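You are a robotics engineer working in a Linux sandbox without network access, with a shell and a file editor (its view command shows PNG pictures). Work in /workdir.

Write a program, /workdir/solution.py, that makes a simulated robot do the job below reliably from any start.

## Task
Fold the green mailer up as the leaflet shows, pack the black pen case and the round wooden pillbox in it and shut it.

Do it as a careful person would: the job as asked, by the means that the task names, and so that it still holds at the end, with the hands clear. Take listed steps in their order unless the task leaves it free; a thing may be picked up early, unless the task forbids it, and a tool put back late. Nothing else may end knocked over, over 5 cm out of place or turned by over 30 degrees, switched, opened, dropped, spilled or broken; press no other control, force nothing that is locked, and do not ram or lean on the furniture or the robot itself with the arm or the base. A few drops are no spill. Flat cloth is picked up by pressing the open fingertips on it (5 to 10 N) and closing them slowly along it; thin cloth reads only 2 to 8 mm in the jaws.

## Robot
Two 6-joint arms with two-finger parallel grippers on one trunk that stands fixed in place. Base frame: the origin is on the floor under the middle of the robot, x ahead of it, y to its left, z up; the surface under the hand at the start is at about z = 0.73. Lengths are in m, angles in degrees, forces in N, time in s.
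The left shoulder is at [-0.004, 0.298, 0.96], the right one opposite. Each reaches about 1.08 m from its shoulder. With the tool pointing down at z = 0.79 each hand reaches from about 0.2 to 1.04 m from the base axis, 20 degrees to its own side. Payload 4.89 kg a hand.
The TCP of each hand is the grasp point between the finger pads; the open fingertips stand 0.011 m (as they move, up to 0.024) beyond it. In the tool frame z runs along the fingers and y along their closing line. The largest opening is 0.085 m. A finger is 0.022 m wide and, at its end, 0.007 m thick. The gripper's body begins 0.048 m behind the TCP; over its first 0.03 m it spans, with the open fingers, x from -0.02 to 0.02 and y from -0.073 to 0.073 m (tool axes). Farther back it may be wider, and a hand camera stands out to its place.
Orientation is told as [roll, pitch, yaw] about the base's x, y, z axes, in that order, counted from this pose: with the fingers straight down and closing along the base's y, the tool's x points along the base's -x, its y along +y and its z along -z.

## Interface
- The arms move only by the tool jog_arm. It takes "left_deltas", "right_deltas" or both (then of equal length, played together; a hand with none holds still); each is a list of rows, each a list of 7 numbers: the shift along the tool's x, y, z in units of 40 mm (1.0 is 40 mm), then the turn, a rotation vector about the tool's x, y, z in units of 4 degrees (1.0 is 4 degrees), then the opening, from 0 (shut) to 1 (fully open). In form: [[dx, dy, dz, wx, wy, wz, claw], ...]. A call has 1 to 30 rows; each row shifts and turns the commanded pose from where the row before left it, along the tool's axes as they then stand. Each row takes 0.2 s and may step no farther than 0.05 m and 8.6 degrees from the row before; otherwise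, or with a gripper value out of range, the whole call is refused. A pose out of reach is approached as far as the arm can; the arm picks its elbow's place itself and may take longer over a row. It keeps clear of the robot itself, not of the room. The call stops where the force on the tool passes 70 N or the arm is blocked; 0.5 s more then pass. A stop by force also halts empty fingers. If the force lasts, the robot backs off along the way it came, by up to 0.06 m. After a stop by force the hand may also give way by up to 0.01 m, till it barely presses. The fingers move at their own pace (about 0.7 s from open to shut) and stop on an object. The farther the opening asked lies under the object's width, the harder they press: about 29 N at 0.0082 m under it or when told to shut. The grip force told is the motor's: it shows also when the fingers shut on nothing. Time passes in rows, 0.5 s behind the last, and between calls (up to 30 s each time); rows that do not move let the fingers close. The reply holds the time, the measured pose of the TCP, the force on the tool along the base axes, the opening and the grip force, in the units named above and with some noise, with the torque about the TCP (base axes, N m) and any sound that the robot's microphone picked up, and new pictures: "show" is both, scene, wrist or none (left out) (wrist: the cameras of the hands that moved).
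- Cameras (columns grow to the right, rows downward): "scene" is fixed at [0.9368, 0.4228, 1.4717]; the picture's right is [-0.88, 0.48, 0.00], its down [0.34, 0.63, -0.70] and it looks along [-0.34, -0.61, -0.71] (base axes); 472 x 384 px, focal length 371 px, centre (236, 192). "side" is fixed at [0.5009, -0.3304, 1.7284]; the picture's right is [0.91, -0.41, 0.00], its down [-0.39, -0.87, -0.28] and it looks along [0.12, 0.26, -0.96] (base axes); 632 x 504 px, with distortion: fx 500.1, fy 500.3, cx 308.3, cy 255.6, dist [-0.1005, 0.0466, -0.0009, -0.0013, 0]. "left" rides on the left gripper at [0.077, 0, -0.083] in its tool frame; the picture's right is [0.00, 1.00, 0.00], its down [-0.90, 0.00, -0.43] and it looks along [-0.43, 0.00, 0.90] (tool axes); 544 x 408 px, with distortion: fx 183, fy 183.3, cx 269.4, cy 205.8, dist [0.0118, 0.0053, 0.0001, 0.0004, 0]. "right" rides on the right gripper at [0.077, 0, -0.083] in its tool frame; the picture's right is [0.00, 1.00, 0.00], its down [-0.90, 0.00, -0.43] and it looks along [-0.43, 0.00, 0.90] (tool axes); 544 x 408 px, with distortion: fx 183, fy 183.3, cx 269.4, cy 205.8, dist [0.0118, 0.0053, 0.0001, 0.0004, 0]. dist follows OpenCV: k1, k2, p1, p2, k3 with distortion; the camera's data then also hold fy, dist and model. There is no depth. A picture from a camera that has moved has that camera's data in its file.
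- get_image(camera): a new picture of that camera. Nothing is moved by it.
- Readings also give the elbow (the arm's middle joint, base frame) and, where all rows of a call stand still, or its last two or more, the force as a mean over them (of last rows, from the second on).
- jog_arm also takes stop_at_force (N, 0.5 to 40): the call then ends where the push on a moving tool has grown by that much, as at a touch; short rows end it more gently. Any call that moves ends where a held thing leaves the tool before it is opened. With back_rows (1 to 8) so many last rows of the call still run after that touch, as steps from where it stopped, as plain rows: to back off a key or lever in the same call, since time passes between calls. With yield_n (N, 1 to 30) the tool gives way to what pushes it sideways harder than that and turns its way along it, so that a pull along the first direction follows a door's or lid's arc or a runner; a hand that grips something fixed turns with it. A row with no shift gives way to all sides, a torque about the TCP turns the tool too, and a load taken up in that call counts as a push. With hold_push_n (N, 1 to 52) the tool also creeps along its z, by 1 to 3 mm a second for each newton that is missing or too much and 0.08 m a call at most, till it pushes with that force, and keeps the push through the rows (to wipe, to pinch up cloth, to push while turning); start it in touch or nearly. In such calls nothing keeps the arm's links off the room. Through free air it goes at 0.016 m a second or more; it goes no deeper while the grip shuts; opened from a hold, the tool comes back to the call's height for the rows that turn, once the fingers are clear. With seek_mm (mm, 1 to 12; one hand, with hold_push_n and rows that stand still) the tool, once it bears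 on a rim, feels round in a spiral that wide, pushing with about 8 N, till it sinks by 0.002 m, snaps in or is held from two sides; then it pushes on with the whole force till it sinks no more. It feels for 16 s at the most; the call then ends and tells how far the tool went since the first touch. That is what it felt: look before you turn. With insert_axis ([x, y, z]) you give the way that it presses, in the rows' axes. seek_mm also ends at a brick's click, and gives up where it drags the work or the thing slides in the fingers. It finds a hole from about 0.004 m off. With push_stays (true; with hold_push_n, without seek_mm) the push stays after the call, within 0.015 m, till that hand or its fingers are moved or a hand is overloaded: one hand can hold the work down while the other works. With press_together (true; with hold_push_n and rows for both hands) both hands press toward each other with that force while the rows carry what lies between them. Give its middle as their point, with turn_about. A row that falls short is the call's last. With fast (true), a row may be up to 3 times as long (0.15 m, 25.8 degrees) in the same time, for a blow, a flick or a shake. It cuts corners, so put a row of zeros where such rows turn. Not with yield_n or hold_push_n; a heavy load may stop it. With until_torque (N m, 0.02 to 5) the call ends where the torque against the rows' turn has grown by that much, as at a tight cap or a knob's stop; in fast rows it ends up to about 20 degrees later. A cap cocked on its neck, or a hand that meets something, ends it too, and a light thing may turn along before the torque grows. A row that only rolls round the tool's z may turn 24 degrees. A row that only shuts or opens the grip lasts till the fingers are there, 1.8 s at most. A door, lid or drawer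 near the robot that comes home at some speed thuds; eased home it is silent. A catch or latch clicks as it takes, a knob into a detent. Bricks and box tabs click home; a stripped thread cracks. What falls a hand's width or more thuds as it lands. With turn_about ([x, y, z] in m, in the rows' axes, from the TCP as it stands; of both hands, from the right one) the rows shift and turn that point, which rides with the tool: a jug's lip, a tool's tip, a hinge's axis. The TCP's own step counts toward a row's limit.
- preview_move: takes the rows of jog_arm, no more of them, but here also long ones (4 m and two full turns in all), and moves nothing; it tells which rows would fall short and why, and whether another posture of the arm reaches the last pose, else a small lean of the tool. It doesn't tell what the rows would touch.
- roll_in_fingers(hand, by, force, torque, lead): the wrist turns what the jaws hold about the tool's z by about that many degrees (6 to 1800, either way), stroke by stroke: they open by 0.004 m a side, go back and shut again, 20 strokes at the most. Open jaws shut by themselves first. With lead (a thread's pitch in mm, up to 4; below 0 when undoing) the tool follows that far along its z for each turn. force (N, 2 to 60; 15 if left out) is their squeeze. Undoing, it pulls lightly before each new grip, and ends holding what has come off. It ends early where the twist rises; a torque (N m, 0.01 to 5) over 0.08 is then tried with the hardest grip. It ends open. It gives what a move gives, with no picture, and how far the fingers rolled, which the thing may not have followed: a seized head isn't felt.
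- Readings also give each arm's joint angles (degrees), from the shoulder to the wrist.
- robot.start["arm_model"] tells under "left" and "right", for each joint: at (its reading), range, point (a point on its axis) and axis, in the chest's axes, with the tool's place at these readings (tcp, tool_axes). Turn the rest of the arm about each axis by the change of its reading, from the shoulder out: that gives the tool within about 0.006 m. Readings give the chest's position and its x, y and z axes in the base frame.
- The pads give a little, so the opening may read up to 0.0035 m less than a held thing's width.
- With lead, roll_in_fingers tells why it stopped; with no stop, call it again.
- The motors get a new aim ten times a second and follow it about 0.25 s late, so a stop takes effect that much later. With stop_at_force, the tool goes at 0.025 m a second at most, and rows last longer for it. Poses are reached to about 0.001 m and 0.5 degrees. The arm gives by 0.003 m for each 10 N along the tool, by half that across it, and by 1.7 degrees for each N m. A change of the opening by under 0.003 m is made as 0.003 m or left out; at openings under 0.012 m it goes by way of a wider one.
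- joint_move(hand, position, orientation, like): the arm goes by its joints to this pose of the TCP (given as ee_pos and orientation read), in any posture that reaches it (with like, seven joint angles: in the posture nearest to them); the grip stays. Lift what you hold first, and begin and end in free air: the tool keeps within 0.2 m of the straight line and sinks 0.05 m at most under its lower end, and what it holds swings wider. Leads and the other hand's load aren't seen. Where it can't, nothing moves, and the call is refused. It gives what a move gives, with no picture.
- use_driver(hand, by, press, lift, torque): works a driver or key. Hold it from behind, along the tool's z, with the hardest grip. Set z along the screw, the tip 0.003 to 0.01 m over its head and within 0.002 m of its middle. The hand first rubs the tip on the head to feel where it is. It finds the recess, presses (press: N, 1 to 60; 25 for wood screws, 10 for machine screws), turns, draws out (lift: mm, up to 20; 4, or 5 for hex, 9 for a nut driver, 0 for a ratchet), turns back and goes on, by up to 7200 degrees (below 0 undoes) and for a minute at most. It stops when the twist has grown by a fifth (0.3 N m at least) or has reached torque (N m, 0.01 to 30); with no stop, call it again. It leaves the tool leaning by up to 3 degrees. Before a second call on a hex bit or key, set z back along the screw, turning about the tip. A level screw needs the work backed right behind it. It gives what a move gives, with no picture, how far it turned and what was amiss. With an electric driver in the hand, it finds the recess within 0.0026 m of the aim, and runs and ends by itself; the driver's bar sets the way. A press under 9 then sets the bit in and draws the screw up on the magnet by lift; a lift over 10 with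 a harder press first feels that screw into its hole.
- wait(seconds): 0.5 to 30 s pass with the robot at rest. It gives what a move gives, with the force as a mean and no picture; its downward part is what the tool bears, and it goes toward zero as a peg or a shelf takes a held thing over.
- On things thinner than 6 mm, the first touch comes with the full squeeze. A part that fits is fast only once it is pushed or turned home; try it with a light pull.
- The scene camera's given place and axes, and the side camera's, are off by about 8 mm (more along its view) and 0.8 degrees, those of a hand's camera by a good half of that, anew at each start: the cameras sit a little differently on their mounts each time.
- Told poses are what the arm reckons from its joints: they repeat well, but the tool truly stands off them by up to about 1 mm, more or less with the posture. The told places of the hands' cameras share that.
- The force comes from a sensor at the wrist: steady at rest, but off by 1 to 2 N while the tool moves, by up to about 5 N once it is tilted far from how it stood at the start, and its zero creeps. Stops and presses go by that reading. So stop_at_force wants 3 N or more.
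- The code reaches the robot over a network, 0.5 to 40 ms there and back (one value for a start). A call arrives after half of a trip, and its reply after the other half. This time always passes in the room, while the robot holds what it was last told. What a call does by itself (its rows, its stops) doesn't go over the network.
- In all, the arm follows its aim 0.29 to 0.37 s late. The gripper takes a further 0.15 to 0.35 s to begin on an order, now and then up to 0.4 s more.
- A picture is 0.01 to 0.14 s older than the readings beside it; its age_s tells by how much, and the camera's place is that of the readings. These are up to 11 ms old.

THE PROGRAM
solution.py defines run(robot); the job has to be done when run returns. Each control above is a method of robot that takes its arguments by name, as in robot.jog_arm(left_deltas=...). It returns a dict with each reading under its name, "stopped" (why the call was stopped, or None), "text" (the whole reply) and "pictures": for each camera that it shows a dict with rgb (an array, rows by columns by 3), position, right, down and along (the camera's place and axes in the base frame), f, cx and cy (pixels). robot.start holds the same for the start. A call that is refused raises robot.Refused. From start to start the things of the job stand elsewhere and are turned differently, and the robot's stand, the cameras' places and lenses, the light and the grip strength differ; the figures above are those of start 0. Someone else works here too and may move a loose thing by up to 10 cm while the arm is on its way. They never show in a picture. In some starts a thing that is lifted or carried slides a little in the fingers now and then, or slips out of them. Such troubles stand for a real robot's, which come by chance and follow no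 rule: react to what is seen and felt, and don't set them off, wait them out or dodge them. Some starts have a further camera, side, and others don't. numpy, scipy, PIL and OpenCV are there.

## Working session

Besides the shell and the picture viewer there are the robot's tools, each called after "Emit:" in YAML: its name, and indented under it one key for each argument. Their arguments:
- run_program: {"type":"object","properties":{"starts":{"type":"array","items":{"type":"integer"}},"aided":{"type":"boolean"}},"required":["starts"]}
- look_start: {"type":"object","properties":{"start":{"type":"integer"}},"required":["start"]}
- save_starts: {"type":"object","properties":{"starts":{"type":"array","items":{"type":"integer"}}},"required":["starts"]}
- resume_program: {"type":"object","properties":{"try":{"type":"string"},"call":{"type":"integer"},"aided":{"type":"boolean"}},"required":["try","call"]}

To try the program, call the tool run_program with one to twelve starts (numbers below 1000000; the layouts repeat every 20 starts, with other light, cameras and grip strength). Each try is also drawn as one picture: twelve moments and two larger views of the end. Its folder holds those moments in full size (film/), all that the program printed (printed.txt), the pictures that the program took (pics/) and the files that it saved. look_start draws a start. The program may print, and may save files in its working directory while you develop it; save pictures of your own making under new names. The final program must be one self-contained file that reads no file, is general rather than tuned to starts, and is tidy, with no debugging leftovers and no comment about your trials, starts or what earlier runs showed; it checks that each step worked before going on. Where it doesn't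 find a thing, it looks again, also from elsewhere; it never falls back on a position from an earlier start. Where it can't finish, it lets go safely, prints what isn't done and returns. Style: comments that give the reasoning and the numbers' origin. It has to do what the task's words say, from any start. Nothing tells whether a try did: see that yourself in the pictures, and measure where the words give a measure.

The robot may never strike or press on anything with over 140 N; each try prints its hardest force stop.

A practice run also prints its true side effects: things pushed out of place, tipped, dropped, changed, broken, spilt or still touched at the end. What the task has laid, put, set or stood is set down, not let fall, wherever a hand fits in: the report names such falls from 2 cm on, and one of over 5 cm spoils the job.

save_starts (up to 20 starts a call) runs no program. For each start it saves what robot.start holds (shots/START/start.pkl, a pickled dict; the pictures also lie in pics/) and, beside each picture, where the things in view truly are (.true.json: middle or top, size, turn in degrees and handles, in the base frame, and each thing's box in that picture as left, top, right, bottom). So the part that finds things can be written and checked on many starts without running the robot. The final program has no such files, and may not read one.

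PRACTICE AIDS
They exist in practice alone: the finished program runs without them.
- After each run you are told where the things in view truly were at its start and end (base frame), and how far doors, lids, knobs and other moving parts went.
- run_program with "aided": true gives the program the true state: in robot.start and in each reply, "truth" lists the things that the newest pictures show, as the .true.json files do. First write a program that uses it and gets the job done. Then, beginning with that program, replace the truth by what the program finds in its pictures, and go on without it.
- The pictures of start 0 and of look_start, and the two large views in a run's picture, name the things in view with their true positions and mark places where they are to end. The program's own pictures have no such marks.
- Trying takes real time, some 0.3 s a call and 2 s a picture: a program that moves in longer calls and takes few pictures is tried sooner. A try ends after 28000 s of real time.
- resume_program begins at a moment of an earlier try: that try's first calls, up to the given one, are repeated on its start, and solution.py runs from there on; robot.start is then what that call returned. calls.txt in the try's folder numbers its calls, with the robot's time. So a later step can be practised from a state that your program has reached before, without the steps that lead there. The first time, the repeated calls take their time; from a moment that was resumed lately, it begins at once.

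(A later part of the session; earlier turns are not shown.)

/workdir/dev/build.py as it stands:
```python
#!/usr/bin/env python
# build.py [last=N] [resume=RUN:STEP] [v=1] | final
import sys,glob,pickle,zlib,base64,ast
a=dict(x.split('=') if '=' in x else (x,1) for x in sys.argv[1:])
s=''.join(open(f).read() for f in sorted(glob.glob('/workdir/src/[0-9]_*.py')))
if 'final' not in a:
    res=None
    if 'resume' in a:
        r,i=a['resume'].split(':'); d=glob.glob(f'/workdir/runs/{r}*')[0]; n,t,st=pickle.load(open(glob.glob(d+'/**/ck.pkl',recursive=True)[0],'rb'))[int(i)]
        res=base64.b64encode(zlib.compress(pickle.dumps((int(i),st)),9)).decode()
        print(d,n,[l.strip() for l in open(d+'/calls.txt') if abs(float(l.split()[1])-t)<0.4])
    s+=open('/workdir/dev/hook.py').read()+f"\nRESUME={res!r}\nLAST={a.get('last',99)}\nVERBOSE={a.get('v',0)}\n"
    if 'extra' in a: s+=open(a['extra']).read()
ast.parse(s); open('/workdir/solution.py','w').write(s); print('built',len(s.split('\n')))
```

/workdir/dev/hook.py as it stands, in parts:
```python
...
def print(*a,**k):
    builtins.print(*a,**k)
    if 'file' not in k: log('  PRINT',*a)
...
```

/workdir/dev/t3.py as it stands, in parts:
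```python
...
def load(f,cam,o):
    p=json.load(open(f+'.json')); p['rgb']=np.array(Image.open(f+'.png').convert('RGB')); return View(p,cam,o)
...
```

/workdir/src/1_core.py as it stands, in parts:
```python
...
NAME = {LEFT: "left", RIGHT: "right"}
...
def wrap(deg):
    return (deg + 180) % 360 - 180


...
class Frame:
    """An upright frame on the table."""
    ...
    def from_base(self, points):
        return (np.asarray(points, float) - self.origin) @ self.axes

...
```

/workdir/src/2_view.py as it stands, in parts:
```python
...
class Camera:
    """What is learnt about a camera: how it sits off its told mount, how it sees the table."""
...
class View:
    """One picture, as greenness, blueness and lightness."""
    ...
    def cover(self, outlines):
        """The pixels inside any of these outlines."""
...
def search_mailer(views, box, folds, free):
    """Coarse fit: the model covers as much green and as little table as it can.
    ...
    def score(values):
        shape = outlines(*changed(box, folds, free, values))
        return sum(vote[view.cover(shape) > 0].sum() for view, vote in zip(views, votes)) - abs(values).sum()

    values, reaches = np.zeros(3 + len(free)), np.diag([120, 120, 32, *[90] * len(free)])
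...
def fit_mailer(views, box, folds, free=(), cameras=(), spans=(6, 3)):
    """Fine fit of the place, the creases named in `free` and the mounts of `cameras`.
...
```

View /workdir/m0.png

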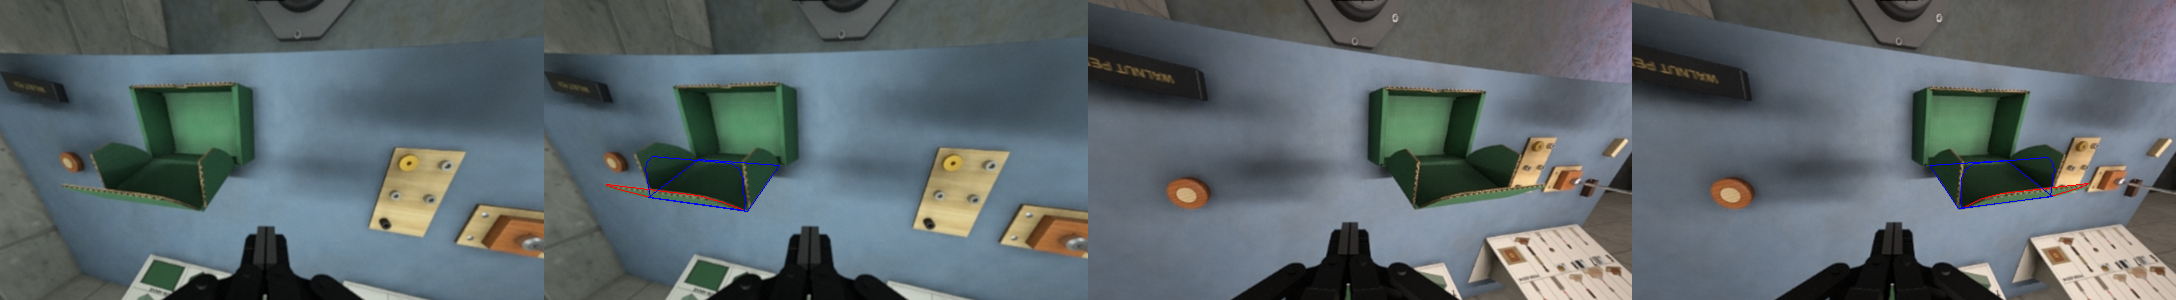

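```bash
cd /workdir; python - <<'E'
import re
p='src/2_view.py'; s=open(p).read()
s=s.replace("""        return sum(vote[view.cover(shape) > 0].sum() for view, vote in zip(views, votes)) - abs(values).sum()
""","""        # A panel seen edge-on covers few pixels, so each mm or degree of change has to earn five.
        return sum(vote[view.cover(shape) > 0].sum() for view, vote in zip(views, votes)) - 5 * abs(values).sum()
""")
open(p,'w').write(s)
E
cat > dev/t7.py <<'E'
# replay all looks of runs with the current vision code
import pickle,sys,time,glob,json
for f in sorted(glob.glob('/workdir/src/[123]_*.py')): exec(open(f).read())
np.set_printoptions(precision=1,suppress=True,linewidth=220)
SHORT={'front wall':'F','back wall':'B','lid':'lid','flap':'flap'}
for _s in ('left','right'):
    for _a,_b in (('front ear','fe'),('back ear','be'),('outer wall','out'),('wall top','top'),('inner wall','in'),('wing','wing')): SHORT[_s+' '+_a]=_b+_s[0].upper()
for run in sys.argv[1:]:
  for path in glob.glob(f'/workdir/runs/{run}*/looks.pkl'):
    L,cams=pickle.load(open(path,'rb')); C=[]
    for s in NAME: c=Camera(); c.mount,c.table=cams[s]; C.append(c)
    for t,pics,o,place,folds,creases,TRUE in L:
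        views=[View(p,C[i],o[i]) for i,p in pics]; free=[n for n in creases if 'ear' not in n]
        box,f=search_mailer(views,Frame(*place[:2],730,place[2]),folds,free); box,f,q=fit_mailer(views,box,f,free,spans=(9,5,3))
        b=TRUE.get('base')
        print(round(t),len(pics),f'{q:.2f}',b and (box.from_base(1000*np.array(b['centre']))[:2],round(wrap(b['yaw']-box.yaw),1)),' '.join(f'{SHORT[n]}~{f[n]:.0f}/{TRUE.get(SHORT[n])}' for n in free))
E
python dev/t7.py 044_start21; python dev/build.py last=0
```

```text
18 2 0.98 (array([ 2. , -0.4]), np.float64(0.1)) 
28 2 0.95 (array([ 1. , -0.2]), np.float64(0.1)) 
43 2 0.97 (array([ 0.4, -0.8]), np.float64(0.2)) 
48 2 0.98 (array([ 0.7, -0.4]), np.float64(0.2)) 
56 2 0.96 (array([ 0.5, -1. ]), np.float64(0.2)) 
61 2 0.98 (array([ 0.4, -0.6]), np.float64(0.2)) 
68 2 0.96 (array([-0.4, -1.1]), np.float64(0.3)) 
73 1 0.97 (array([-0.1, -1.7]), np.float64(0.4)) 
99 2 0.91 (array([ 0.4, -0.2]), np.float64(-0.0)) B~38/37.8
168 2 0.81 (array([ 0.1, -1.1]), np.float64(0.2)) F~86/None B~86/None
176 1 0.75 (array([ 0.1, -4.1]), np.float64(0.9)) 
205 2 0.89 (array([ 0.2, -1.4]), np.float64(-0.0)) F~87/None B~73/None
214 1 0.89 (array([ 0.1, -0.6]), np.float64(-0.3)) 
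243 2 0.93 (array([ 0.1, -1.4]), np.float64(-0.2)) F~87/None B~69/None
252 1 0.95 (array([ 0.1, -0.6]), np.float64(-0.6)) 
309 2 0.90 (array([ 0.7, -1.7]), np.float64(-0.4)) outL~88/89.6 F~87/None B~88/None
317 1 0.89 (array([ 0.6, -0.5]), np.float64(-0.2)) 
361 2 0.85 (array([ 0.8, -2.1]), np.float64(-0.3)) outR~87/89.6 F~88/None B~90/None
370 1 0.83 (array([ 0.2, -1.8]), np.float64(0.0)) 
390 2 0.87 (array([ 0.6, -2.3]), np.float64(-0.2)) wingR~88/89.6 lid~-2/-1.3
398 1 0.84 (array([ 1. , -1.4]), np.float64(-0.4)) 
419 2 0.85 (array([ 0.4, -2.2]), np.float64(-0.2)) wingL~87/88.6 lid~-1/-1.3
427 1 0.80 (array([-0.6, -2.3]), np.float64(-0.0)) 
456 2 0.86 (array([ 0.2, -2.7]), np.float64(-0.2)) lid~-20/-18.9 flap~59/56.7
458 2 0.85 (array([ 0.5, -2.7]), np.float64(-0.2)) lid~-20/-18.9 flap~121/56.7
466 1 0.83 (array([ 0.6, -2. ]), np.float64(-0.1)) 
493 2 0.82 (array([ 0. , -2.7]), np.float64(-0.2)) lid~-25/-26.6 flap~55/63.8
495 2 0.85 (array([ 0.4, -2.8]), np.float64(-0.0)) lid~-25/-26.6 flap~134/63.8
504 1 0.80 (array([ 0.4, -1.9]), np.float64(-0.2)) 
built 1571
```

Emit:
run_program:
  starts: [100,101,102,103,104,105,106,107,108,109]
  aided: true

```text
start 100: the program ran to its end; ended at 25 s after 19 calls; force stops 0; side effects: none; picture: runs/045_start100/film.png
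truly, at the start (base frame, m): green mailer middle [0.566, -0.071, 0.731], turned -107.0 degrees; black pen case middle [0.668, -0.344, 0.739], turned -121.0 degrees; green mailer inside top [0.57, -0.072, 0.733], turned -107.0 degrees; round wooden pillbox middle [0.546, -0.381, 0.74], turned -49.0 degrees; green mailer left outer wall middle [0.603, 0.05, 0.731], turned to -0.0 degrees (shut 90.0, open 0.0); green mailer left front ear middle [0.516, 0.065, 0.731], turned to -0.0 degrees (shut 90.0, open 0.0); green mailer left wall top middle [0.613, 0.084, 0.731], turned to 0.0 degrees (shut 90.0, open 0.0); green mailer left inner wall middle [0.623, 0.118, 0.731], turned to 0.0 degrees (shut 90.0, open 0.0); green mailer front wall middle [0.481, -0.045, 0.731], turned to 0.0 degrees (shut 90.0, open 0.0); green mailer left back ear middle [0.683, 0.014, 0.731], turned to 0.0 degrees (shut 90.0, open 0.0); green mailer back wall middle [0.651, -0.097, 0.731], turned to -0.0 degrees (shut 90.0, open 0.0); green mailer right inner wall middle [0.509, -0.259, 0.731], turned to 0.0 degrees (shut 90.0, open 0.0); green mailer right wall top middle [0.519, -0.225, 0.731], turned to 0.0 degrees (shut 90.0, open 0.0); green mailer left lid wing middle [0.766, -0.021, 0.731], turned to 0.0 degrees (shut 90.0, open 0.0); green mailer right front ear middle [0.449, -0.155, 0.731], turned to -0.0 degrees (shut 90.0, open 0.0); green mailer right outer wall middle [0.529, -0.191, 0.731], turned to -0.0 degrees (shut 90.0, open 0.0)
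truly, at the end (base frame, m): green mailer middle [0.566, -0.071, 0.732], turned -107.0 degrees; black pen case middle [0.668, -0.344, 0.739], turned -121.0 degrees; green mailer inside top [0.57, -0.072, 0.733], turned -107.0 degrees; round wooden pillbox middle [0.546, -0.381, 0.74], turned -49.0 degrees; green mailer left inner wall middle [0.623, 0.118, 0.732], turned to -0.0 degrees (shut 90.0, open 0.0); green mailer right back ear middle [0.617, -0.206, 0.732], turned to 0.0 degrees (shut 90.0, open 0.0); green mailer left wall top middle [0.613, 0.084, 0.732], turned to -0.0 degrees (shut 90.0, open 0.0); green mailer right outer wall middle [0.529, -0.191, 0.731], turned to -0.0 degrees (shut 90.0, open 0.0); green mailer right wall top middle [0.519, -0.225, 0.732], turned to 0.1 degrees (shut 90.0, open 0.0); green mailer left outer wall middle [0.603, 0.05, 0.732], turned to 0.0 degrees (shut 90.0, open 0.0); green mailer right inner wall middle [0.509, -0.259, 0.732], turned to 0.0 degrees (shut 90.0, open 0.0); green mailer left back ear middle [0.683, 0.014, 0.732], turned to 0.0 degrees (shut 90.0, open 0.0); green mailer left front ear middle [0.516, 0.065, 0.732], turned to -0.0 degrees (shut 90.0, open 0.0); green mailer right lid wing middle [0.704, -0.223, 0.732], turned to 0.0 degrees (shut 90.0, open 0.0); green mailer back wall middle [0.651, -0.097, 0.732], turned to 0.0 degrees (shut 90.0, open 0.0); green mailer right front ear middle [0.449, -0.155, 0.732], turned to -0.0 degrees (shut 90.0, open 0.0)
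truly, parts that move: green mailer left outer wall turns from 90 (shut) to 0 (open) degrees: -0 at the start, -0 to -0 on the way, 0 at the end; green mailer left front ear turns from 90 (shut) to 0 (open) degrees: -0 at the start, -0 to -0 on the way, -0 at the end; green mailer left wall top turns from 90 (shut) to 0 (open) degrees: 0 at the start, 0 to 0 on the way, -0 at the end; green mailer left inner wall turns from 90 (shut) to 0 (open) degrees: 0 at the start, 0 to 0 on the way, -0 at the end; green mailer front wall turns from 90 (shut) to 0 (open) degrees: 0 at the start, 0 to 0 on the way, -0 at the end; green mailer left back ear turns from 90 (shut) to 0 (open) degrees: 0 at the start, 0 to 0 on the way, 0 at the end; green mailer back wall turns from 90 (shut) to 0 (open) degrees: -0 at the start, -0 to -0 on the way, 0 at the end; green mailer right inner wall turns from 90 (shut) to 0 (open) degrees: 0 at the start, 0 to 0 on the way, 0 at the end
The mailer is folded, packed and shut.

start 101: the program ran to its end; ended at 25 s after 19 calls; force stops 0; side effects: none; picture: runs/045_start101/film.png
truly, at the start (base frame, m): green mailer middle [0.697, -0.062, 0.731], turned 176.0 degrees; black pen case middle [0.505, -0.467, 0.739], turned -96.0 degrees; green mailer inside top [0.697, -0.066, 0.733], turned 176.0 degrees; round wooden pillbox middle [0.667, -0.46, 0.74], turned -74.0 degrees; green mailer right front ear middle [0.589, 0.033, 0.731], turned to -0.0 degrees (shut 90.0, open 0.0); green mailer right outer wall middle [0.572, -0.053, 0.731], turned to -0.0 degrees (shut 90.0, open 0.0); green mailer right wall top middle [0.536, -0.051, 0.731], turned to 0.0 degrees (shut 90.0, open 0.0); green mailer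 right inner wall middle [0.501, -0.048, 0.731], turned to 0.0 degrees (shut 90.0, open 0.0); green mailer front wall middle [0.704, 0.026, 0.731], turned to 0.0 degrees (shut 90.0, open 0.0); green mailer right back ear middle [0.576, -0.141, 0.731], turned to 0.0 degrees (shut 90.0, open 0.0); green mailer back wall middle [0.691, -0.151, 0.731], turned to -0.0 degrees (shut 90.0, open 0.0); green mailer right lid wing middle [0.579, -0.231, 0.731], turned to 0.0 degrees (shut 90.0, open 0.0); green mailer tuck flap middle [0.678, -0.322, 0.731], turned to -0.0 degrees (shut 90.0, open 0.0); green mailer left front ear middle [0.819, 0.017, 0.731], turned to -0.0 degrees (shut 90.0, open 0.0); green mailer left outer wall middle [0.823, -0.071, 0.731], turned to -0.0 degrees (shut 90.0, open 0.0); green mailer lid middle [0.685, -0.238, 0.731], turned to -0.0 degrees (shut 90.0, open 0.0)
truly, at the end (base frame, m): green mailer middle [0.698, -0.062, 0.732], turned 176.0 degrees; black pen case middle [0.505, -0.467, 0.739], turned -96.0 degrees; green mailer inside top [0.697, -0.066, 0.733], turned 176.0 degrees; round wooden pillbox middle [0.667, -0.46, 0.74], turned -74.0 degrees; green mailer lid middle [0.685, -0.238, 0.731], turned to 0.0 degrees (shut 90.0, open 0.0); green mailer front wall middle [0.704, 0.026, 0.732], turned to 0.0 degrees (shut 90.0, open 0.0); green mailer tuck flap middle [0.679, -0.322, 0.732], turned to 0.0 degrees (shut 90.0, open 0.0); green mailer back wall middle [0.691, -0.151, 0.732], turned to -0.0 degrees (shut 90.0, open 0.0); green mailer right lid wing middle [0.579, -0.231, 0.732], turned to 0.0 degrees (shut 90.0, open 0.0); green mailer left lid wing middle [0.79, -0.246, 0.732], turned to 0.0 degrees (shut 90.0,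 open 0.0); green mailer right front ear middle [0.589, 0.033, 0.732], turned to 0.0 degrees (shut 90.0, open 0.0); green mailer left front ear middle [0.819, 0.017, 0.732], turned to 0.0 degrees (shut 90.0, open 0.0); green mailer right back ear middle [0.576, -0.141, 0.732], turned to 0.0 degrees (shut 90.0, open 0.0); green mailer left back ear middle [0.806, -0.158, 0.732], turned to 0.0 degrees (shut 90.0, open 0.0); green mailer right outer wall middle [0.572, -0.053, 0.732], turned to 0.0 degrees (shut 90.0, open 0.0); black spacer middle [0.7, 0.295, 0.747], turned -90.0 degrees
truly, parts that move: green mailer right front ear turns from 90 (shut) to 0 (open) degrees: -0 at the start, -0 to -0 on the way, 0 at the end; green mailer right outer wall turns from 90 (shut) to 0 (open) degrees: -0 at the start, -0 to -0 on the way, 0 at the end; green mailer right wall top turns from 90 (shut) to 0 (open) degrees: 0 at the start, 0 to 0 on the way, -0 at the end; green mailer right inner wall turns from 90 (shut) to 0 (open) degrees: 0 at the start, 0 to 0 on the way, -0 at the end; green mailer front wall turns from 90 (shut) to 0 (open) degrees: 0 at the start, 0 to 0 on the way, 0 at the end; green mailer right back ear turns from 90 (shut) to 0 (open) degrees: 0 at the start, 0 to 0 on the way, 0 at the end; green mailer back wall turns from 90 (shut) to 0 (open) degrees: -0 at the start, -0 to -0 on the way, -0 at the end; green mailer right lid wing turns from 90 (shut) to 0 (open) degrees: 0 at the start, 0 to 0 on the way, 0 at the end
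The mailer is folded, packed and shut.

start 102: the program ran to its end; ended at 25 s after 19 calls; force stops 0; side effects: none; picture: runs/045_start102/film.png
truly, at the start (base frame, m): green mailer middle [0.699, -0.071, 0.731], turned -31.0 degrees; black pen case middle [0.695, -0.374, 0.739], turned -97.0 degrees; green mailer inside top [0.701, -0.067, 0.733], turned -31.0 degrees; round wooden pillbox middle [0.594, -0.267, 0.74], turned -131.0 degrees; green mailer left inner wall middle [0.529, 0.03, 0.731], turned to 0.0 degrees (shut 90.0, open 0.0); green mailer left wall top middle [0.559, 0.012, 0.731], turned to -0.0 degrees (shut 90.0, open 0.0); green mailer left back ear middle [0.644, 0.063, 0.731], turned to 0.0 degrees (shut 90.0, open 0.0); green mailer left outer wall middle [0.59, -0.007, 0.731], turned to -0.0 degrees (shut 90.0, open 0.0); green mailer left lid wing middle [0.697, 0.135, 0.731], turned to 0.0 degrees (shut 90.0, open 0.0); green mailer left front ear middle [0.555, -0.088, 0.731], turned to -0.0 degrees (shut 90.0, open 0.0); green mailer back wall middle [0.744, 0.006, 0.731], turned to -0.0 degrees (shut 90.0, open 0.0); green mailer lid middle [0.788, 0.081, 0.731], turned to -0.0 degrees (shut 90.0, open 0.0); green mailer front wall middle [0.653, -0.147, 0.731], turned to 0.0 degrees (shut 90.0, open 0.0); green mailer tuck flap middle [0.831, 0.153, 0.731], turned to -0.0 degrees (shut 90.0, open 0.0); knurled brass nut middle [0.64, 0.395, 0.745], turned -90.0 degrees; green mailer right back ear middle [0.842, -0.054, 0.731], turned to 0.0 degrees (shut 90.0, open 0.0)
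truly, at the end (base frame, m): green mailer middle [0.699, -0.071, 0.732], turned -31.0 degrees; black pen case middle [0.695, -0.374, 0.739], turned -97.0 degrees; green mailer inside top [0.701, -0.067, 0.733], turned -31.0 degrees; round wooden pillbox middle [0.594, -0.267, 0.74], turned -131.0 degrees; green mailer front wall middle [0.653, -0.147, 0.732], turned to 0.0 degrees (shut 90.0, open 0.0); green mailer right front ear middle [0.753, -0.205, 0.732], turned to 0.0 degrees (shut 90.0, open 0.0); green mailer left lid wing middle [0.697, 0.135, 0.732], turned to 0.0 degrees (shut 90.0, open 0.0); green mailer right outer wall middle [0.807, -0.135, 0.732], turned to 0.0 degrees (shut 90.0, open 0.0); green mailer tuck flap middle [0.831, 0.153, 0.731], turned to 0.0 degrees (shut 90.0, open 0.0); green mailer lid middle [0.789, 0.081, 0.731], turned to 0.0 degrees (shut 90.0, open 0.0); green mailer right wall top middle [0.838, -0.153, 0.732], turned to -0.0 degrees (shut 90.0, open 0.0); green mailer left back ear middle [0.644, 0.063, 0.732], turned to 0.0 degrees (shut 90.0, open 0.0); green mailer right inner wall middle [0.868, -0.171, 0.732], turned to -0.0 degrees (shut 90.0, open 0.0); green mailer back wall middle [0.744, 0.006, 0.732], turned to -0.0 degrees (shut 90.0, open 0.0); green mailer right back ear middle [0.842, -0.054, 0.732], turned to 0.0 degrees (shut 90.0, open 0.0); green mailer left front ear middle [0.555, -0.088, 0.732], turned to 0.0 degrees (shut 90.0, open 0.0)
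truly, parts that move: green mailer left inner wall turns from 90 (shut) to 0 (open) degrees: 0 at the start, 0 to 0 on the way, 0 at the end; green mailer left wall top turns from 90 (shut) to 0 (open) degrees: -0 at the start, -0 to -0 on the way, -0 at the end; green mailer left back ear turns from 90 (shut) to 0 (open) degrees: 0 at the start, 0 to 0 on the way, 0 at the end; green mailer left outer wall turns from 90 (shut) to 0 (open) degrees: -0 at the start, -0 to -0 on the way, 0 at the end; green mailer left lid wing turns from 90 (shut) to 0 (open) degrees: 0 at the start, 0 to 0 on the way, 0 at the end; green mailer left front ear turns from 90 (shut) to 0 (open) degrees: -0 at the start, -0 to -0 on the way, 0 at the end; green mailer back wall turns from 90 (shut) to 0 (open) degrees: -0 at the start, -0 to -0 on the way, -0 at the end; green mailer lid turns from 90 (shut) to 0 (open) degrees: -0 at the start, -0 to -0 on the way, 0 at the end
The mailer is folded, packed and shut.

start 103: the program ran to its end; ended at 26 s after 19 calls; force stops 0; side effects: none; picture: runs/045_start103/film.png
truly, at the start (base frame, m): green mailer middle [0.682, 0.003, 0.731], turned -78.0 degrees; black pen case middle [0.892, -0.365, 0.739], turned 115.0 degrees; green mailer inside top [0.686, 0.004, 0.733], turned -78.0 degrees; round wooden pillbox middle [0.627, -0.365, 0.74], turned 109.0 degrees; green mailer left front ear middle [0.573, 0.098, 0.731], turned to -0.0 degrees (shut 90.0, open 0.0); green mailer left outer wall middle [0.657, 0.126, 0.731], turned to -0.0 degrees (shut 90.0, open 0.0); green mailer front wall middle [0.595, -0.015, 0.731], turned to 0.0 degrees (shut 90.0, open 0.0); green mailer left wall top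 middle [0.649, 0.161, 0.731], turned to 0.0 degrees (shut 90.0, open 0.0); green mailer left inner wall middle [0.642, 0.196, 0.731], turned to 0.0 degrees (shut 90.0, open 0.0); green mailer left back ear middle [0.745, 0.133, 0.731], turned to 0.0 degrees (shut 90.0, open 0.0); green mailer back wall middle [0.77, 0.021, 0.731], turned to -0.0 degrees (shut 90.0, open 0.0); green mailer right front ear middle [0.62, -0.128, 0.731], turned to -0.0 degrees (shut 90.0, open 0.0); green mailer right outer wall middle [0.708, -0.12, 0.731], turned to -0.0 degrees (shut 90.0, open 0.0); knurled brass nut middle [0.69, 0.345, 0.745], turned -90.0 degrees; green mailer left lid wing middle [0.834, 0.143, 0.731], turned to 0.0 degrees (shut 90.0, open 0.0); green mailer right wall top middle [0.715, -0.156, 0.731], turned to 0.0 degrees (shut 90.0, open 0.0)
truly, at the end (base frame, m): green mailer middle [0.682, 0.003, 0.732], turned -78.0 degrees; black pen case middle [0.892, -0.365, 0.739], turned 115.0 degrees; green mailer inside top [0.686, 0.004, 0.733], turned -78.0 degrees; round wooden pillbox middle [0.627, -0.365, 0.74], turned 109.0 degrees; green mailer right outer wall middle [0.708, -0.12, 0.731], turned to -0.0 degrees (shut 90.0, open 0.0); green mailer right wall top middle [0.715, -0.156, 0.732], turned to 0.0 degrees (shut 90.0, open 0.0); green mailer right back ear middle [0.792, -0.092, 0.732], turned to 0.0 degrees (shut 90.0, open 0.0); green mailer right inner wall middle [0.723, -0.19, 0.732], turned to -0.0 degrees (shut 90.0, open 0.0); green mailer left back ear middle [0.745, 0.133, 0.732], turned to 0.0 degrees (shut 90.0, open 0.0); green mailer left inner wall middle [0.642, 0.196, 0.732], turned to -0.0 degrees (shut 90.0, open 0.0);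 green mailer right front ear middle [0.62, -0.128, 0.732], turned to 0.0 degrees (shut 90.0, open 0.0); green mailer left wall top middle [0.649, 0.161, 0.732], turned to -0.0 degrees (shut 90.0, open 0.0); steel bush middle [0.745, 0.345, 0.744], turned -90.0 degrees; green mailer left lid wing middle [0.834, 0.143, 0.731], turned to 0.0 degrees (shut 90.0, open 0.0); knurled brass nut middle [0.69, 0.345, 0.745], turned -90.0 degrees; black spacer middle [0.8, 0.345, 0.747], turned -90.0 degrees
truly, parts that move: green mailer left front ear turns from 90 (shut) to 0 (open) degrees: -0 at the start, -0 to -0 on the way, -0 at the end; green mailer left outer wall turns from 90 (shut) to 0 (open) degrees: -0 at the start, -0 to -0 on the way, -0 at the end; green mailer front wall turns from 90 (shut) to 0 (open) degrees: 0 at the start, 0 to 0 on the way, 0 at the end; green mailer left wall top turns from 90 (shut) to 0 (open) degrees: 0 at the start, 0 to 0 on the way, -0 at the end; green mailer left inner wall turns from 90 (shut) to 0 (open) degrees: 0 at the start, 0 to 0 on the way, -0 at the end; green mailer left back ear turns from 90 (shut) to 0 (open) degrees: 0 at the start, 0 to 0 on the way, 0 at the end; green mailer back wall turns from 90 (shut) to 0 (open) degrees: -0 at the start, -0 to -0 on the way, -0 at the end; green mailer right front ear turns from 90 (shut) to 0 (open) degrees: -0 at the start, -0 to -0 on the way, 0 at the end
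The mailer is folded, packed and shut.

start 104: the program ran to its end; ended at 25 s after 19 calls; force stops 0; side effects: none; picture: runs/045_start104/film.png
truly, at the start (base frame, m): green mailer middle [0.569, -0.199, 0.731], turned -63.0 degrees; black pen case middle [0.813, -0.378, 0.739], turned 23.0 degrees; green mailer inside top [0.573, -0.197, 0.733], turned -63.0 degrees; round wooden pillbox middle [0.555, -0.476, 0.74], turned -19.0 degrees; green mailer left back ear middle [0.596, -0.057, 0.731], turned to 0.0 degrees (shut 90.0, open 0.0); green mailer left inner wall middle [0.481, -0.022, 0.731], turned to 0.0 degrees (shut 90.0, open 0.0); green mailer left wall top middle [0.497, -0.054, 0.731], turned to 0.0 degrees (shut 90.0, open 0.0); green mailer left outer wall middle [0.513, -0.086, 0.731], turned to -0.0 degrees (shut 90.0, open 0.0); green mailer left lid wing middle [0.68, -0.025, 0.731], turned to 0.0 degrees (shut 90.0, open 0.0); green mailer right front ear middle [0.542, -0.341, 0.731], turned to -0.0 degrees (shut 90.0, open 0.0); green mailer left front ear middle [0.439, -0.135, 0.731], turned to -0.0 degrees (shut 90.0, open 0.0); green mailer back wall middle [0.649, -0.159, 0.731], turned to -0.0 degrees (shut 90.0, open 0.0); green mailer lid middle [0.727, -0.12, 0.731], turned to -0.0 degrees (shut 90.0, open 0.0); green mailer front wall middle [0.49, -0.238, 0.731], turned to 0.0 degrees (shut 90.0, open 0.0); green mailer right wall top middle [0.641, -0.344, 0.731], turned to 0.0 degrees (shut 90.0, open 0.0); green mailer right inner wall middle [0.657, -0.375, 0.731], turned to 0.0 degrees (shut 90.0, open 0.0)
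truly, at the end (base frame, m): green mailer middle [0.569, -0.199, 0.732], turned -63.0 degrees; black pen case middle [0.813, -0.378, 0.739], turned 23.0 degrees; green mailer inside top [0.573, -0.197, 0.733], turned -63.0 degrees; round wooden pillbox middle [0.555, -0.476, 0.74], turned -19.0 degrees; green mailer right outer wall middle [0.625, -0.311, 0.731], turned to -0.0 degrees (shut 90.0, open 0.0); green mailer right wall top middle [0.641, -0.344, 0.731], turned to 0.0 degrees (shut 90.0, open 0.0); green mailer right front ear middle [0.542, -0.341, 0.732], turned to 0.0 degrees (shut 90.0, open 0.0); green mailer right inner wall middle [0.657, -0.375, 0.732], turned to -0.0 degrees (shut 90.0, open 0.0); green mailer left lid wing middle [0.68, -0.025, 0.731], turned to 0.0 degrees (shut 90.0, open 0.0); green mailer left back ear middle [0.596, -0.057, 0.732], turned to 0.0 degrees (shut 90.0, open 0.0); green mailer right back ear middle [0.699, -0.262, 0.732], turned to 0.0 degrees (shut 90.0, open 0.0); green mailer front wall middle [0.49, -0.238, 0.732], turned to 0.0 degrees (shut 90.0, open 0.0); green mailer left wall top middle [0.497, -0.054, 0.731], turned to 0.0 degrees (shut 90.0, open 0.0); green mailer left inner wall middle [0.481, -0.022, 0.731], turned to 0.0 degrees (shut 90.0, open 0.0); green mailer back wall middle [0.649, -0.159, 0.732], turned to -0.0 degrees (shut 90.0, open 0.0); green mailer left outer wall middle [0.513, -0.086, 0.731], turned to -0.0 degrees (shut 90.0, open 0.0)
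truly, parts that move: green mailer left back ear turns from 90 (shut) to 0 (open) degrees: 0 at the start, 0 to 0 on the way, 0 at the end; green mailer left inner wall turns from 90 (shut) to 0 (open) degrees: 0 at the start, 0 to 0 on the way, 0 at the end; green mailer left wall top turns from 90 (shut) to 0 (open) degrees: 0 at the start, 0 to 0 on the way, 0 at the end; green mailer left outer wall turns from 90 (shut) to 0 (open) degrees: -0 at the start, -0 to -0 on the way, -0 at the end; green mailer left lid wing turns from 90 (shut) to 0 (open) degrees: 0 at the start, 0 to 0 on the way, 0 at the end; green mailer right front ear turns from 90 (shut) to 0 (open) degrees: -0 at the start, -0 to -0 on the way, 0 at the end; green mailer left front ear turns from 90 (shut) to 0 (open) degrees: -0 at the start, -0 to -0 on the way, -0 at the end; green mailer back wall turns from 90 (shut) to 0 (open) degrees: -0 at the start, -0 to -0 on the way, -0 at the end
The mailer is folded, packed and shut.

start 105: the program ran to its end; ended at 26 s after 19 calls; force stops 0; side effects: none; picture: runs/045_start105/film.png
truly, at the start (base frame, m): green mailer middle [0.612, -0.078, 0.731], turned -101.0 degrees; black pen case middle [0.65, -0.495, 0.739], turned -54.0 degrees; green mailer inside top [0.616, -0.079, 0.733], turned -101.0 degrees; round wooden pillbox middle [0.71, -0.34, 0.74], turned -108.0 degrees; green mailer left outer wall middle [0.637, 0.046, 0.731], turned to -0.0 degrees (shut 90.0, open 0.0); green mailer left wall top middle [0.644, 0.081, 0.731], turned to 0.0 degrees (shut 90.0, open 0.0); green mailer left inner wall middle [0.651, 0.115, 0.731], turned to 0.0 degrees (shut 90.0, open 0.0); green mailer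 left back ear middle [0.721, 0.018, 0.731], turned to 0.0 degrees (shut 90.0, open 0.0); green mailer left front ear middle [0.549, 0.052, 0.731], turned to -0.0 degrees (shut 90.0, open 0.0); green mailer back wall middle [0.7, -0.095, 0.731], turned to -0.0 degrees (shut 90.0, open 0.0); green mailer front wall middle [0.525, -0.061, 0.731], turned to 0.0 degrees (shut 90.0, open 0.0); green mailer left lid wing middle [0.806, -0.008, 0.731], turned to 0.0 degrees (shut 90.0, open 0.0); green mailer lid middle [0.785, -0.112, 0.731], turned to -0.0 degrees (shut 90.0, open 0.0); green mailer right inner wall middle [0.574, -0.271, 0.731], turned to 0.0 degrees (shut 90.0, open 0.0); green mailer right outer wall middle [0.588, -0.202, 0.731], turned to -0.0 degrees (shut 90.0, open 0.0); green mailer right back ear middle [0.676, -0.208, 0.731], turned to 0.0 degrees (shut 90.0, open 0.0)
truly, at the end (base frame, m): green mailer middle [0.612, -0.078, 0.732], turned -101.0 degrees; black pen case middle [0.65, -0.495, 0.739], turned -54.0 degrees; green mailer inside top [0.616, -0.079, 0.733], turned -101.0 degrees; round wooden pillbox middle [0.71, -0.34, 0.74], turned -108.0 degrees; green mailer right back ear middle [0.676, -0.208, 0.732], turned to 0.0 degrees (shut 90.0, open 0.0); green mailer left inner wall middle [0.651, 0.115, 0.732], turned to -0.0 degrees (shut 90.0, open 0.0); green mailer right outer wall middle [0.588, -0.202, 0.731], turned to -0.0 degrees (shut 90.0, open 0.0); green mailer left wall top middle [0.644, 0.081, 0.732], turned to -0.0 degrees (shut 90.0, open 0.0); green mailer right wall top middle [0.581, -0.237, 0.732], turned to 0.0 degrees (shut 90.0, open 0.0); green mailer left outer wall middle [0.637, 0.046, 0.732], turned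 to 0.0 degrees (shut 90.0, open 0.0); green mailer right inner wall middle [0.574, -0.271, 0.732], turned to -0.0 degrees (shut 90.0, open 0.0); green mailer left back ear middle [0.721, 0.018, 0.732], turned to 0.0 degrees (shut 90.0, open 0.0); green mailer right lid wing middle [0.765, -0.216, 0.732], turned to 0.0 degrees (shut 90.0, open 0.0); green mailer back wall middle [0.7, -0.095, 0.732], turned to 0.0 degrees (shut 90.0, open 0.0); green mailer right front ear middle [0.504, -0.174, 0.732], turned to 0.0 degrees (shut 90.0, open 0.0); green mailer left front ear middle [0.549, 0.052, 0.732], turned to -0.0 degrees (shut 90.0, open 0.0)
truly, parts that move: green mailer left outer wall turns from 90 (shut) to 0 (open) degrees: -0 at the start, -0 to -0 on the way, 0 at the end; green mailer left wall top turns from 90 (shut) to 0 (open) degrees: 0 at the start, 0 to 0 on the way, -0 at the end; green mailer left inner wall turns from 90 (shut) to 0 (open) degrees: 0 at the start, 0 to 0 on the way, -0 at the end; green mailer left back ear turns from 90 (shut) to 0 (open) degrees: 0 at the start, 0 to 0 on the way, 0 at the end; green mailer left front ear turns from 90 (shut) to 0 (open) degrees: -0 at the start, -0 to -0 on the way, -0 at the end; green mailer back wall turns from 90 (shut) to 0 (open) degrees: -0 at the start, -0 to -0 on the way, 0 at the end; green mailer front wall turns from 90 (shut) to 0 (open) degrees: 0 at the start, 0 to 0 on the way, -0 at the end; green mailer left lid wing turns from 90 (shut) to 0 (open) degrees: 0 at the start, 0 to 0 on the way, 0 at the end
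The mailer is folded, packed and shut.

start 106: the program ran to its end; ended at 24 s after 19 calls; force stops 0; side effects: none; picture: runs/045_start106/film.png
truly, at the start (base frame, m): green mailer middle [0.54, -0.032, 0.731], turned -73.0 degrees; black pen case middle [0.713, -0.316, 0.739], turned 153.0 degrees; green mailer inside top [0.544, -0.031, 0.733], turned -73.0 degrees; round wooden pillbox middle [0.552, -0.315, 0.74], turned -179.0 degrees; green mailer right front ear middle [0.49, -0.168, 0.731], turned to -0.0 degrees (shut 90.0, open 0.0); green mailer right inner wall middle [0.598, -0.221, 0.731], turned to 0.0 degrees (shut 90.0, open 0.0); green mailer back wall middle [0.626, -0.006, 0.731], turned to -0.0 degrees (shut 90.0, open 0.0); green mailer left back ear middle [0.591, 0.103, 0.731], turned to 0.0 degrees (shut 90.0, open 0.0); green mailer left outer wall middle [0.504, 0.088, 0.731], turned to -0.0 degrees (shut 90.0, open 0.0); green mailer right wall top middle [0.587, -0.187, 0.731], turned to 0.0 degrees (shut 90.0, open 0.0); green mailer left wall top middle [0.493, 0.123, 0.731], turned to 0.0 degrees (shut 90.0, open 0.0); green mailer right outer wall middle [0.577, -0.153, 0.731], turned to -0.0 degrees (shut 90.0, open 0.0); green mailer front wall middle [0.455, -0.058, 0.731], turned to 0.0 degrees (shut 90.0, open 0.0); green mailer left front ear middle [0.423, 0.052, 0.731], turned to -0.0 degrees (shut 90.0, open 0.0); green mailer left inner wall middle [0.483, 0.156, 0.731], turned to 0.0 degrees (shut 90.0, open 0.0); green mailer left lid wing middle [0.678, 0.12, 0.731], turned to 0.0 degrees (shut 90.0, open 0.0)
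truly, at the end (base frame, m): green mailer middle [0.54, -0.032, 0.732], turned -73.0 degrees; black pen case middle [0.713, -0.316, 0.739], turned 153.0 degrees; green mailer inside top [0.544, -0.031, 0.733], turned -73.0 degrees; round wooden pillbox middle [0.552, -0.315, 0.74], turned -179.0 degrees; green mailer right outer wall middle [0.577, -0.153, 0.731], turned to -0.0 degrees (shut 90.0, open 0.0); green mailer right wall top middle [0.587, -0.187, 0.731], turned to 0.0 degrees (shut 90.0, open 0.0); green mailer right back ear middle [0.658, -0.117, 0.732], turned to 0.0 degrees (shut 90.0, open 0.0); green mailer right inner wall middle [0.598, -0.221, 0.732], turned to -0.0 degrees (shut 90.0, open 0.0); green mailer left back ear middle [0.591, 0.103, 0.732], turned to 0.0 degrees (shut 90.0, open 0.0); green mailer left lid wing middle [0.678, 0.12, 0.731], turned to 0.0 degrees (shut 90.0, open 0.0); green mailer right front ear middle [0.49, -0.168, 0.732], turned to 0.0 degrees (shut 90.0, open 0.0); green mailer left inner wall middle [0.483, 0.156, 0.731], turned to 0.0 degrees (shut 90.0, open 0.0); green mailer left wall top middle [0.493, 0.123, 0.731], turned to 0.0 degrees (shut 90.0, open 0.0); green mailer left outer wall middle [0.504, 0.088, 0.731], turned to 0.0 degrees (shut 90.0, open 0.0); green mailer back wall middle [0.626, -0.006, 0.732], turned to -0.0 degrees (shut 90.0, open 0.0); green mailer right lid wing middle [0.74, -0.082, 0.732], turned to 0.0 degrees (shut 90.0, open 0.0)
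truly, parts that move: green mailer right front ear turns from 90 (shut) to 0 (open) degrees: -0 at the start, -0 to -0 on the way, 0 at the end; green mailer right inner wall turns from 90 (shut) to 0 (open) degrees: 0 at the start, 0 to 0 on the way, -0 at the end; green mailer back wall turns from 90 (shut) to 0 (open) degrees: -0 at the start, -0 to -0 on the way, -0 at the end; green mailer left back ear turns from 90 (shut) to 0 (open) degrees: 0 at the start, 0 to 0 on the way, 0 at the end; green mailer left outer wall turns from 90 (shut) to 0 (open) degrees: -0 at the start, -0 to -0 on the way, 0 at the end; green mailer right wall top turns from 90 (shut) to 0 (open) degrees: 0 at the start, 0 to 0 on the way, 0 at the end; green mailer left wall top turns from 90 (shut) to 0 (open) degrees: 0 at the start, 0 to 0 on the way, 0 at the end; green mailer right outer wall turns from 90 (shut) to 0 (open) degrees: -0 at the start, -0 to -0 on the way, -0 at the end
The mailer is folded, packed and shut.

start 107: the program ran to its end; ended at 26 s after 19 calls; force stops 0; side effects: none; picture: runs/045_start107/film.png
truly, at the start (base frame, m): green mailer middle [0.674, -0.064, 0.731], turned -65.0 degrees; black pen case middle [0.768, -0.421, 0.739], turned 27.0 degrees; green mailer inside top [0.678, -0.063, 0.733], turned -65.0 degrees; round wooden pillbox middle [0.585, -0.366, 0.74], turned 27.0 degrees; green mailer left front ear middle [0.546, 0.003, 0.731], turned to -0.0 degrees (shut 90.0, open 0.0); green mailer left outer wall middle [0.621, 0.05, 0.731], turned to -0.0 degrees (shut 90.0, open 0.0); green mailer left wall top middle [0.606, 0.083, 0.731], turned to 0.0 degrees (shut 90.0, open 0.0); green mailer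 left inner wall middle [0.591, 0.115, 0.731], turned to 0.0 degrees (shut 90.0, open 0.0); green mailer right front ear middle [0.643, -0.205, 0.731], turned to -0.0 degrees (shut 90.0, open 0.0); green mailer front wall middle [0.593, -0.101, 0.731], turned to 0.0 degrees (shut 90.0, open 0.0); green mailer left back ear middle [0.705, 0.077, 0.731], turned to 0.0 degrees (shut 90.0, open 0.0); green mailer back wall middle [0.755, -0.027, 0.731], turned to -0.0 degrees (shut 90.0, open 0.0); green mailer left lid wing middle [0.79, 0.106, 0.731], turned to 0.0 degrees (shut 90.0, open 0.0); green mailer right wall top middle [0.742, -0.211, 0.731], turned to 0.0 degrees (shut 90.0, open 0.0); green mailer right outer wall middle [0.727, -0.179, 0.731], turned to -0.0 degrees (shut 90.0, open 0.0); green mailer right inner wall middle [0.757, -0.243, 0.731], turned to 0.0 degrees (shut 90.0, open 0.0)
truly, at the end (base frame, m): green mailer middle [0.674, -0.064, 0.732], turned -65.0 degrees; black pen case middle [0.768, -0.421, 0.739], turned 27.0 degrees; green mailer inside top [0.678, -0.063, 0.733], turned -65.0 degrees; round wooden pillbox middle [0.585, -0.366, 0.74], turned 27.0 degrees; green mailer right outer wall middle [0.727, -0.179, 0.732], turned to -0.0 degrees (shut 90.0, open 0.0); green mailer right wall top middle [0.742, -0.211, 0.732], turned to 0.0 degrees (shut 90.0, open 0.0); green mailer right inner wall middle [0.757, -0.243, 0.732], turned to -0.0 degrees (shut 90.0, open 0.0); green mailer right front ear middle [0.643, -0.205, 0.732], turned to 0.0 degrees (shut 90.0, open 0.0); green mailer left lid wing middle [0.79, 0.106, 0.732], turned to 0.0 degrees (shut 90.0, open 0.0); green mailer left back ear middle [0.705, 0.077, 0.732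], turned to 0.0 degrees (shut 90.0, open 0.0); green mailer right back ear middle [0.802, -0.132, 0.732], turned to 0.0 degrees (shut 90.0, open 0.0); green mailer front wall middle [0.594, -0.101, 0.732], turned to 0.0 degrees (shut 90.0, open 0.0); green mailer left wall top middle [0.606, 0.083, 0.732], turned to -0.0 degrees (shut 90.0, open 0.0); green mailer left inner wall middle [0.592, 0.115, 0.732], turned to -0.0 degrees (shut 90.0, open 0.0); green mailer left outer wall middle [0.621, 0.05, 0.732], turned to -0.0 degrees (shut 90.0, open 0.0); green mailer back wall middle [0.755, -0.027, 0.732], turned to -0.0 degrees (shut 90.0, open 0.0)
truly, parts that move: green mailer left front ear turns from 90 (shut) to 0 (open) degrees: -0 at the start, -0 to -0 on the way, -0 at the end; green mailer left outer wall turns from 90 (shut) to 0 (open) degrees: -0 at the start, -0 to -0 on the way, -0 at the end; green mailer left wall top turns from 90 (shut) to 0 (open) degrees: 0 at the start, 0 to 0 on the way, -0 at the end; green mailer left inner wall turns from 90 (shut) to 0 (open) degrees: 0 at the start, 0 to 0 on the way, -0 at the end; green mailer right front ear turns from 90 (shut) to 0 (open) degrees: -0 at the start, -0 to -0 on the way, 0 at the end; green mailer front wall turns from 90 (shut) to 0 (open) degrees: 0 at the start, 0 to 0 on the way, 0 at the end; green mailer left back ear turns from 90 (shut) to 0 (open) degrees: 0 at the start, 0 to 0 on the way, 0 at the end; green mailer back wall turns from 90 (shut) to 0 (open) degrees: -0 at the start, -0 to -0 on the way, -0 at the end
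The mailer is folded, packed and shut.

start 108: the program ran to its end; ended at 25 s after 19 calls; force stops 0; side effects: none; picture: runs/045_start108/film.png
truly, at the start (base frame, m): green mailer middle [0.635, 0.042, 0.731], turned -90.0 degrees; black pen case middle [0.559, -0.399, 0.739], turned -18.0 degrees; green mailer inside top [0.639, 0.042, 0.733], turned -90.0 degrees; round wooden pillbox middle [0.591, -0.289, 0.74], turned -89.0 degrees; green mailer left front ear middle [0.547, 0.156, 0.731], turned to -0.0 degrees (shut 90.0, open 0.0); green mailer left outer wall middle [0.634, 0.168, 0.731], turned to -0.0 degrees (shut 90.0, open 0.0); green mailer left wall top middle [0.634, 0.203, 0.731], turned to 0.0 degrees (shut 90.0, open 0.0); green mailer left inner wall middle [0.634, 0.239, 0.731], turned to 0.0 degrees (shut 90.0, open 0.0); green mailer front wall middle [0.546, 0.041, 0.731], turned to 0.0 degrees (shut 90.0, open 0.0); green mailer left back ear middle [0.722, 0.157, 0.731], turned to 0.0 degrees (shut 90.0, open 0.0); knurled brass nut middle [0.59, 0.395, 0.745], turned -90.0 degrees; green mailer back wall middle [0.724, 0.042, 0.731], turned to -0.0 degrees (shut 90.0, open 0.0); steel bush middle [0.645, 0.395, 0.744], turned -90.0 degrees; black spacer middle [0.7, 0.395, 0.747], turned -90.0 degrees; green mailer left lid wing middle [0.811, 0.148, 0.731], turned to 0.0 degrees (shut 90.0, open 0.0); small peg board middle [0.645, 0.42, 0.737], turned -90.0 degrees
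truly, at the end (base frame, m): green mailer middle [0.635, 0.042, 0.732], turned -90.0 degrees; black pen case middle [0.559, -0.399, 0.739], turned -18.0 degrees; green mailer inside top [0.639, 0.042, 0.733], turned -90.0 degrees; round wooden pillbox middle [0.591, -0.289, 0.74], turned -89.0 degrees; green mailer right back ear middle [0.722, -0.073, 0.732], turned to 0.0 degrees (shut 90.0, open 0.0); green mailer right outer wall middle [0.635, -0.084, 0.731], turned to -0.0 degrees (shut 90.0, open 0.0); green mailer right wall top middle [0.635, -0.12, 0.732], turned to 0.0 degrees (shut 90.0, open 0.0); green mailer left inner wall middle [0.634, 0.239, 0.732], turned to -0.0 degrees (shut 90.0, open 0.0); green mailer left wall top middle [0.634, 0.203, 0.732], turned to -0.0 degrees (shut 90.0, open 0.0); green mailer right inner wall middle [0.635, -0.156, 0.732], turned to 0.0 degrees (shut 90.0, open 0.0); green mailer left back ear middle [0.722, 0.157, 0.732], turned to 0.0 degrees (shut 90.0, open 0.0); green mailer left outer wall middle [0.634, 0.168, 0.732], turned to 0.0 degrees (shut 90.0, open 0.0); green mailer right lid wing middle [0.811, -0.064, 0.731], turned to 0.0 degrees (shut 90.0, open 0.0); green mailer back wall middle [0.724, 0.042, 0.731], turned to -0.0 degrees (shut 90.0, open 0.0); black spacer middle [0.7, 0.395, 0.747], turned -90.0 degrees; green mailer right front ear middle [0.547, -0.074, 0.732], turned to 0.0 degrees (shut 90.0, open 0.0)
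truly, parts that move: green mailer left front ear turns from 90 (shut) to 0 (open) degrees: -0 at the start, -0 to -0 on the way, -0 at the end; green mailer left outer wall turns from 90 (shut) to 0 (open) degrees: -0 at the start, -0 to -0 on the way, 0 at the end; green mailer left wall top turns from 90 (shut) to 0 (open) degrees: 0 at the start, 0 to 0 on the way, -0 at the end; green mailer left inner wall turns from 90 (shut) to 0 (open) degrees: 0 at the start, 0 to 0 on the way, -0 at the end; green mailer front wall turns from 90 (shut) to 0 (open) degrees: 0 at the start, 0 to 0 on the way, -0 at the end; green mailer left back ear turns from 90 (shut) to 0 (open) degrees: 0 at the start, 0 to 0 on the way, 0 at the end; green mailer back wall turns from 90 (shut) to 0 (open) degrees: -0 at the start, -0 to -0 on the way, -0 at the end; green mailer left lid wing turns from 90 (shut) to 0 (open) degrees: 0 at the start, 0 to 0 on the way, 0 at the end
The mailer is folded, packed and shut.

start 109: the program ran to its end; ended at 24 s after 19 calls; force stops 0; side effects: none; picture: runs/045_start109/film.png
truly, at the start (base frame, m): green mailer middle [0.7, -0.048, 0.731], turned -90.0 degrees; black pen case middle [0.842, -0.389, 0.739], turned -108.0 degrees; green mailer inside top [0.704, -0.048, 0.733], turned -90.0 degrees; round wooden pillbox middle [0.737, -0.339, 0.74], turned -105.0 degrees; green mailer left front ear middle [0.613, 0.067, 0.731], turned to -0.0 degrees (shut 90.0, open 0.0); green mailer left inner wall middle [0.701, 0.149, 0.731], turned to 0.0 degrees (shut 90.0, open 0.0); green mailer left wall top middle [0.701, 0.114, 0.731], turned to 0.0 degrees (shut 90.0, open 0.0); green mailer left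 outer wall middle [0.701, 0.078, 0.731], turned to -0.0 degrees (shut 90.0, open 0.0); green mailer front wall middle [0.612, -0.048, 0.731], turned to 0.0 degrees (shut 90.0, open 0.0); green mailer left back ear middle [0.788, 0.067, 0.731], turned to 0.0 degrees (shut 90.0, open 0.0); green mailer right front ear middle [0.612, -0.163, 0.731], turned to -0.0 degrees (shut 90.0, open 0.0); green mailer right inner wall middle [0.7, -0.245, 0.731], turned to 0.0 degrees (shut 90.0, open 0.0); knurled brass nut middle [0.69, 0.395, 0.745], turned -90.0 degrees; green mailer right wall top middle [0.7, -0.21, 0.731], turned to 0.0 degrees (shut 90.0, open 0.0); green mailer right outer wall middle [0.7, -0.174, 0.731], turned to -0.0 degrees (shut 90.0, open 0.0); steel bush middle [0.745, 0.395, 0.744], turned -90.0 degrees
truly, at the end (base frame, m): green mailer middle [0.701, -0.048, 0.732], turned -90.0 degrees; black pen case middle [0.842, -0.389, 0.739], turned -108.0 degrees; green mailer inside top [0.705, -0.048, 0.733], turned -90.0 degrees; round wooden pillbox middle [0.737, -0.339, 0.74], turned -105.0 degrees; green mailer right back ear middle [0.788, -0.163, 0.732], turned to 0.0 degrees (shut 90.0, open 0.0); green mailer right outer wall middle [0.7, -0.174, 0.731], turned to -0.0 degrees (shut 90.0, open 0.0); green mailer right wall top middle [0.7, -0.21, 0.732], turned to 0.0 degrees (shut 90.0, open 0.0); green mailer left inner wall middle [0.701, 0.149, 0.732], turned to -0.0 degrees (shut 90.0, open 0.0); green mailer left wall top middle [0.701, 0.114, 0.732], turned to -0.0 degrees (shut 90.0, open 0.0); green mailer right inner wall middle [0.7, -0.245, 0.732], turned to 0.0 degrees (shut 90.0, open 0.0); green mailer left back ear middle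 [0.788, 0.067, 0.731], turned to 0.0 degrees (shut 90.0, open 0.0); green mailer left outer wall middle [0.701, 0.078, 0.732], turned to 0.0 degrees (shut 90.0, open 0.0); green mailer right lid wing middle [0.877, -0.154, 0.732], turned to 0.0 degrees (shut 90.0, open 0.0); green mailer back wall middle [0.79, -0.048, 0.731], turned to -0.0 degrees (shut 90.0, open 0.0); green mailer right front ear middle [0.613, -0.163, 0.732], turned to -0.0 degrees (shut 90.0, open 0.0); green mailer left lid wing middle [0.877, 0.058, 0.732], turned to 0.0 degrees (shut 90.0, open 0.0)
truly, parts that move: green mailer left front ear turns from 90 (shut) to 0 (open) degrees: -0 at the start, -0 to -0 on the way, -0 at the end; green mailer left inner wall turns from 90 (shut) to 0 (open) degrees: 0 at the start, 0 to 0 on the way, -0 at the end; green mailer left wall top turns from 90 (shut) to 0 (open) degrees: 0 at the start, 0 to 0 on the way, -0 at the end; green mailer left outer wall turns from 90 (shut) to 0 (open) degrees: -0 at the start, -0 to -0 on the way, 0 at the end; green mailer front wall turns from 90 (shut) to 0 (open) degrees: 0 at the start, 0 to 0 on the way, -0 at the end; green mailer left back ear turns from 90 (shut) to 0 (open) degrees: 0 at the start, 0 to 0 on the way, 0 at the end; green mailer right front ear turns from 90 (shut) to 0 (open) degrees: -0 at the start, -0 to -0 on the way, -0 at the end; green mailer right inner wall turns from 90 (shut) to 0 (open) degrees: 0 at the start, 0 to 0 on the way, 0 at the end
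The mailer is folded, packed and shut.
```

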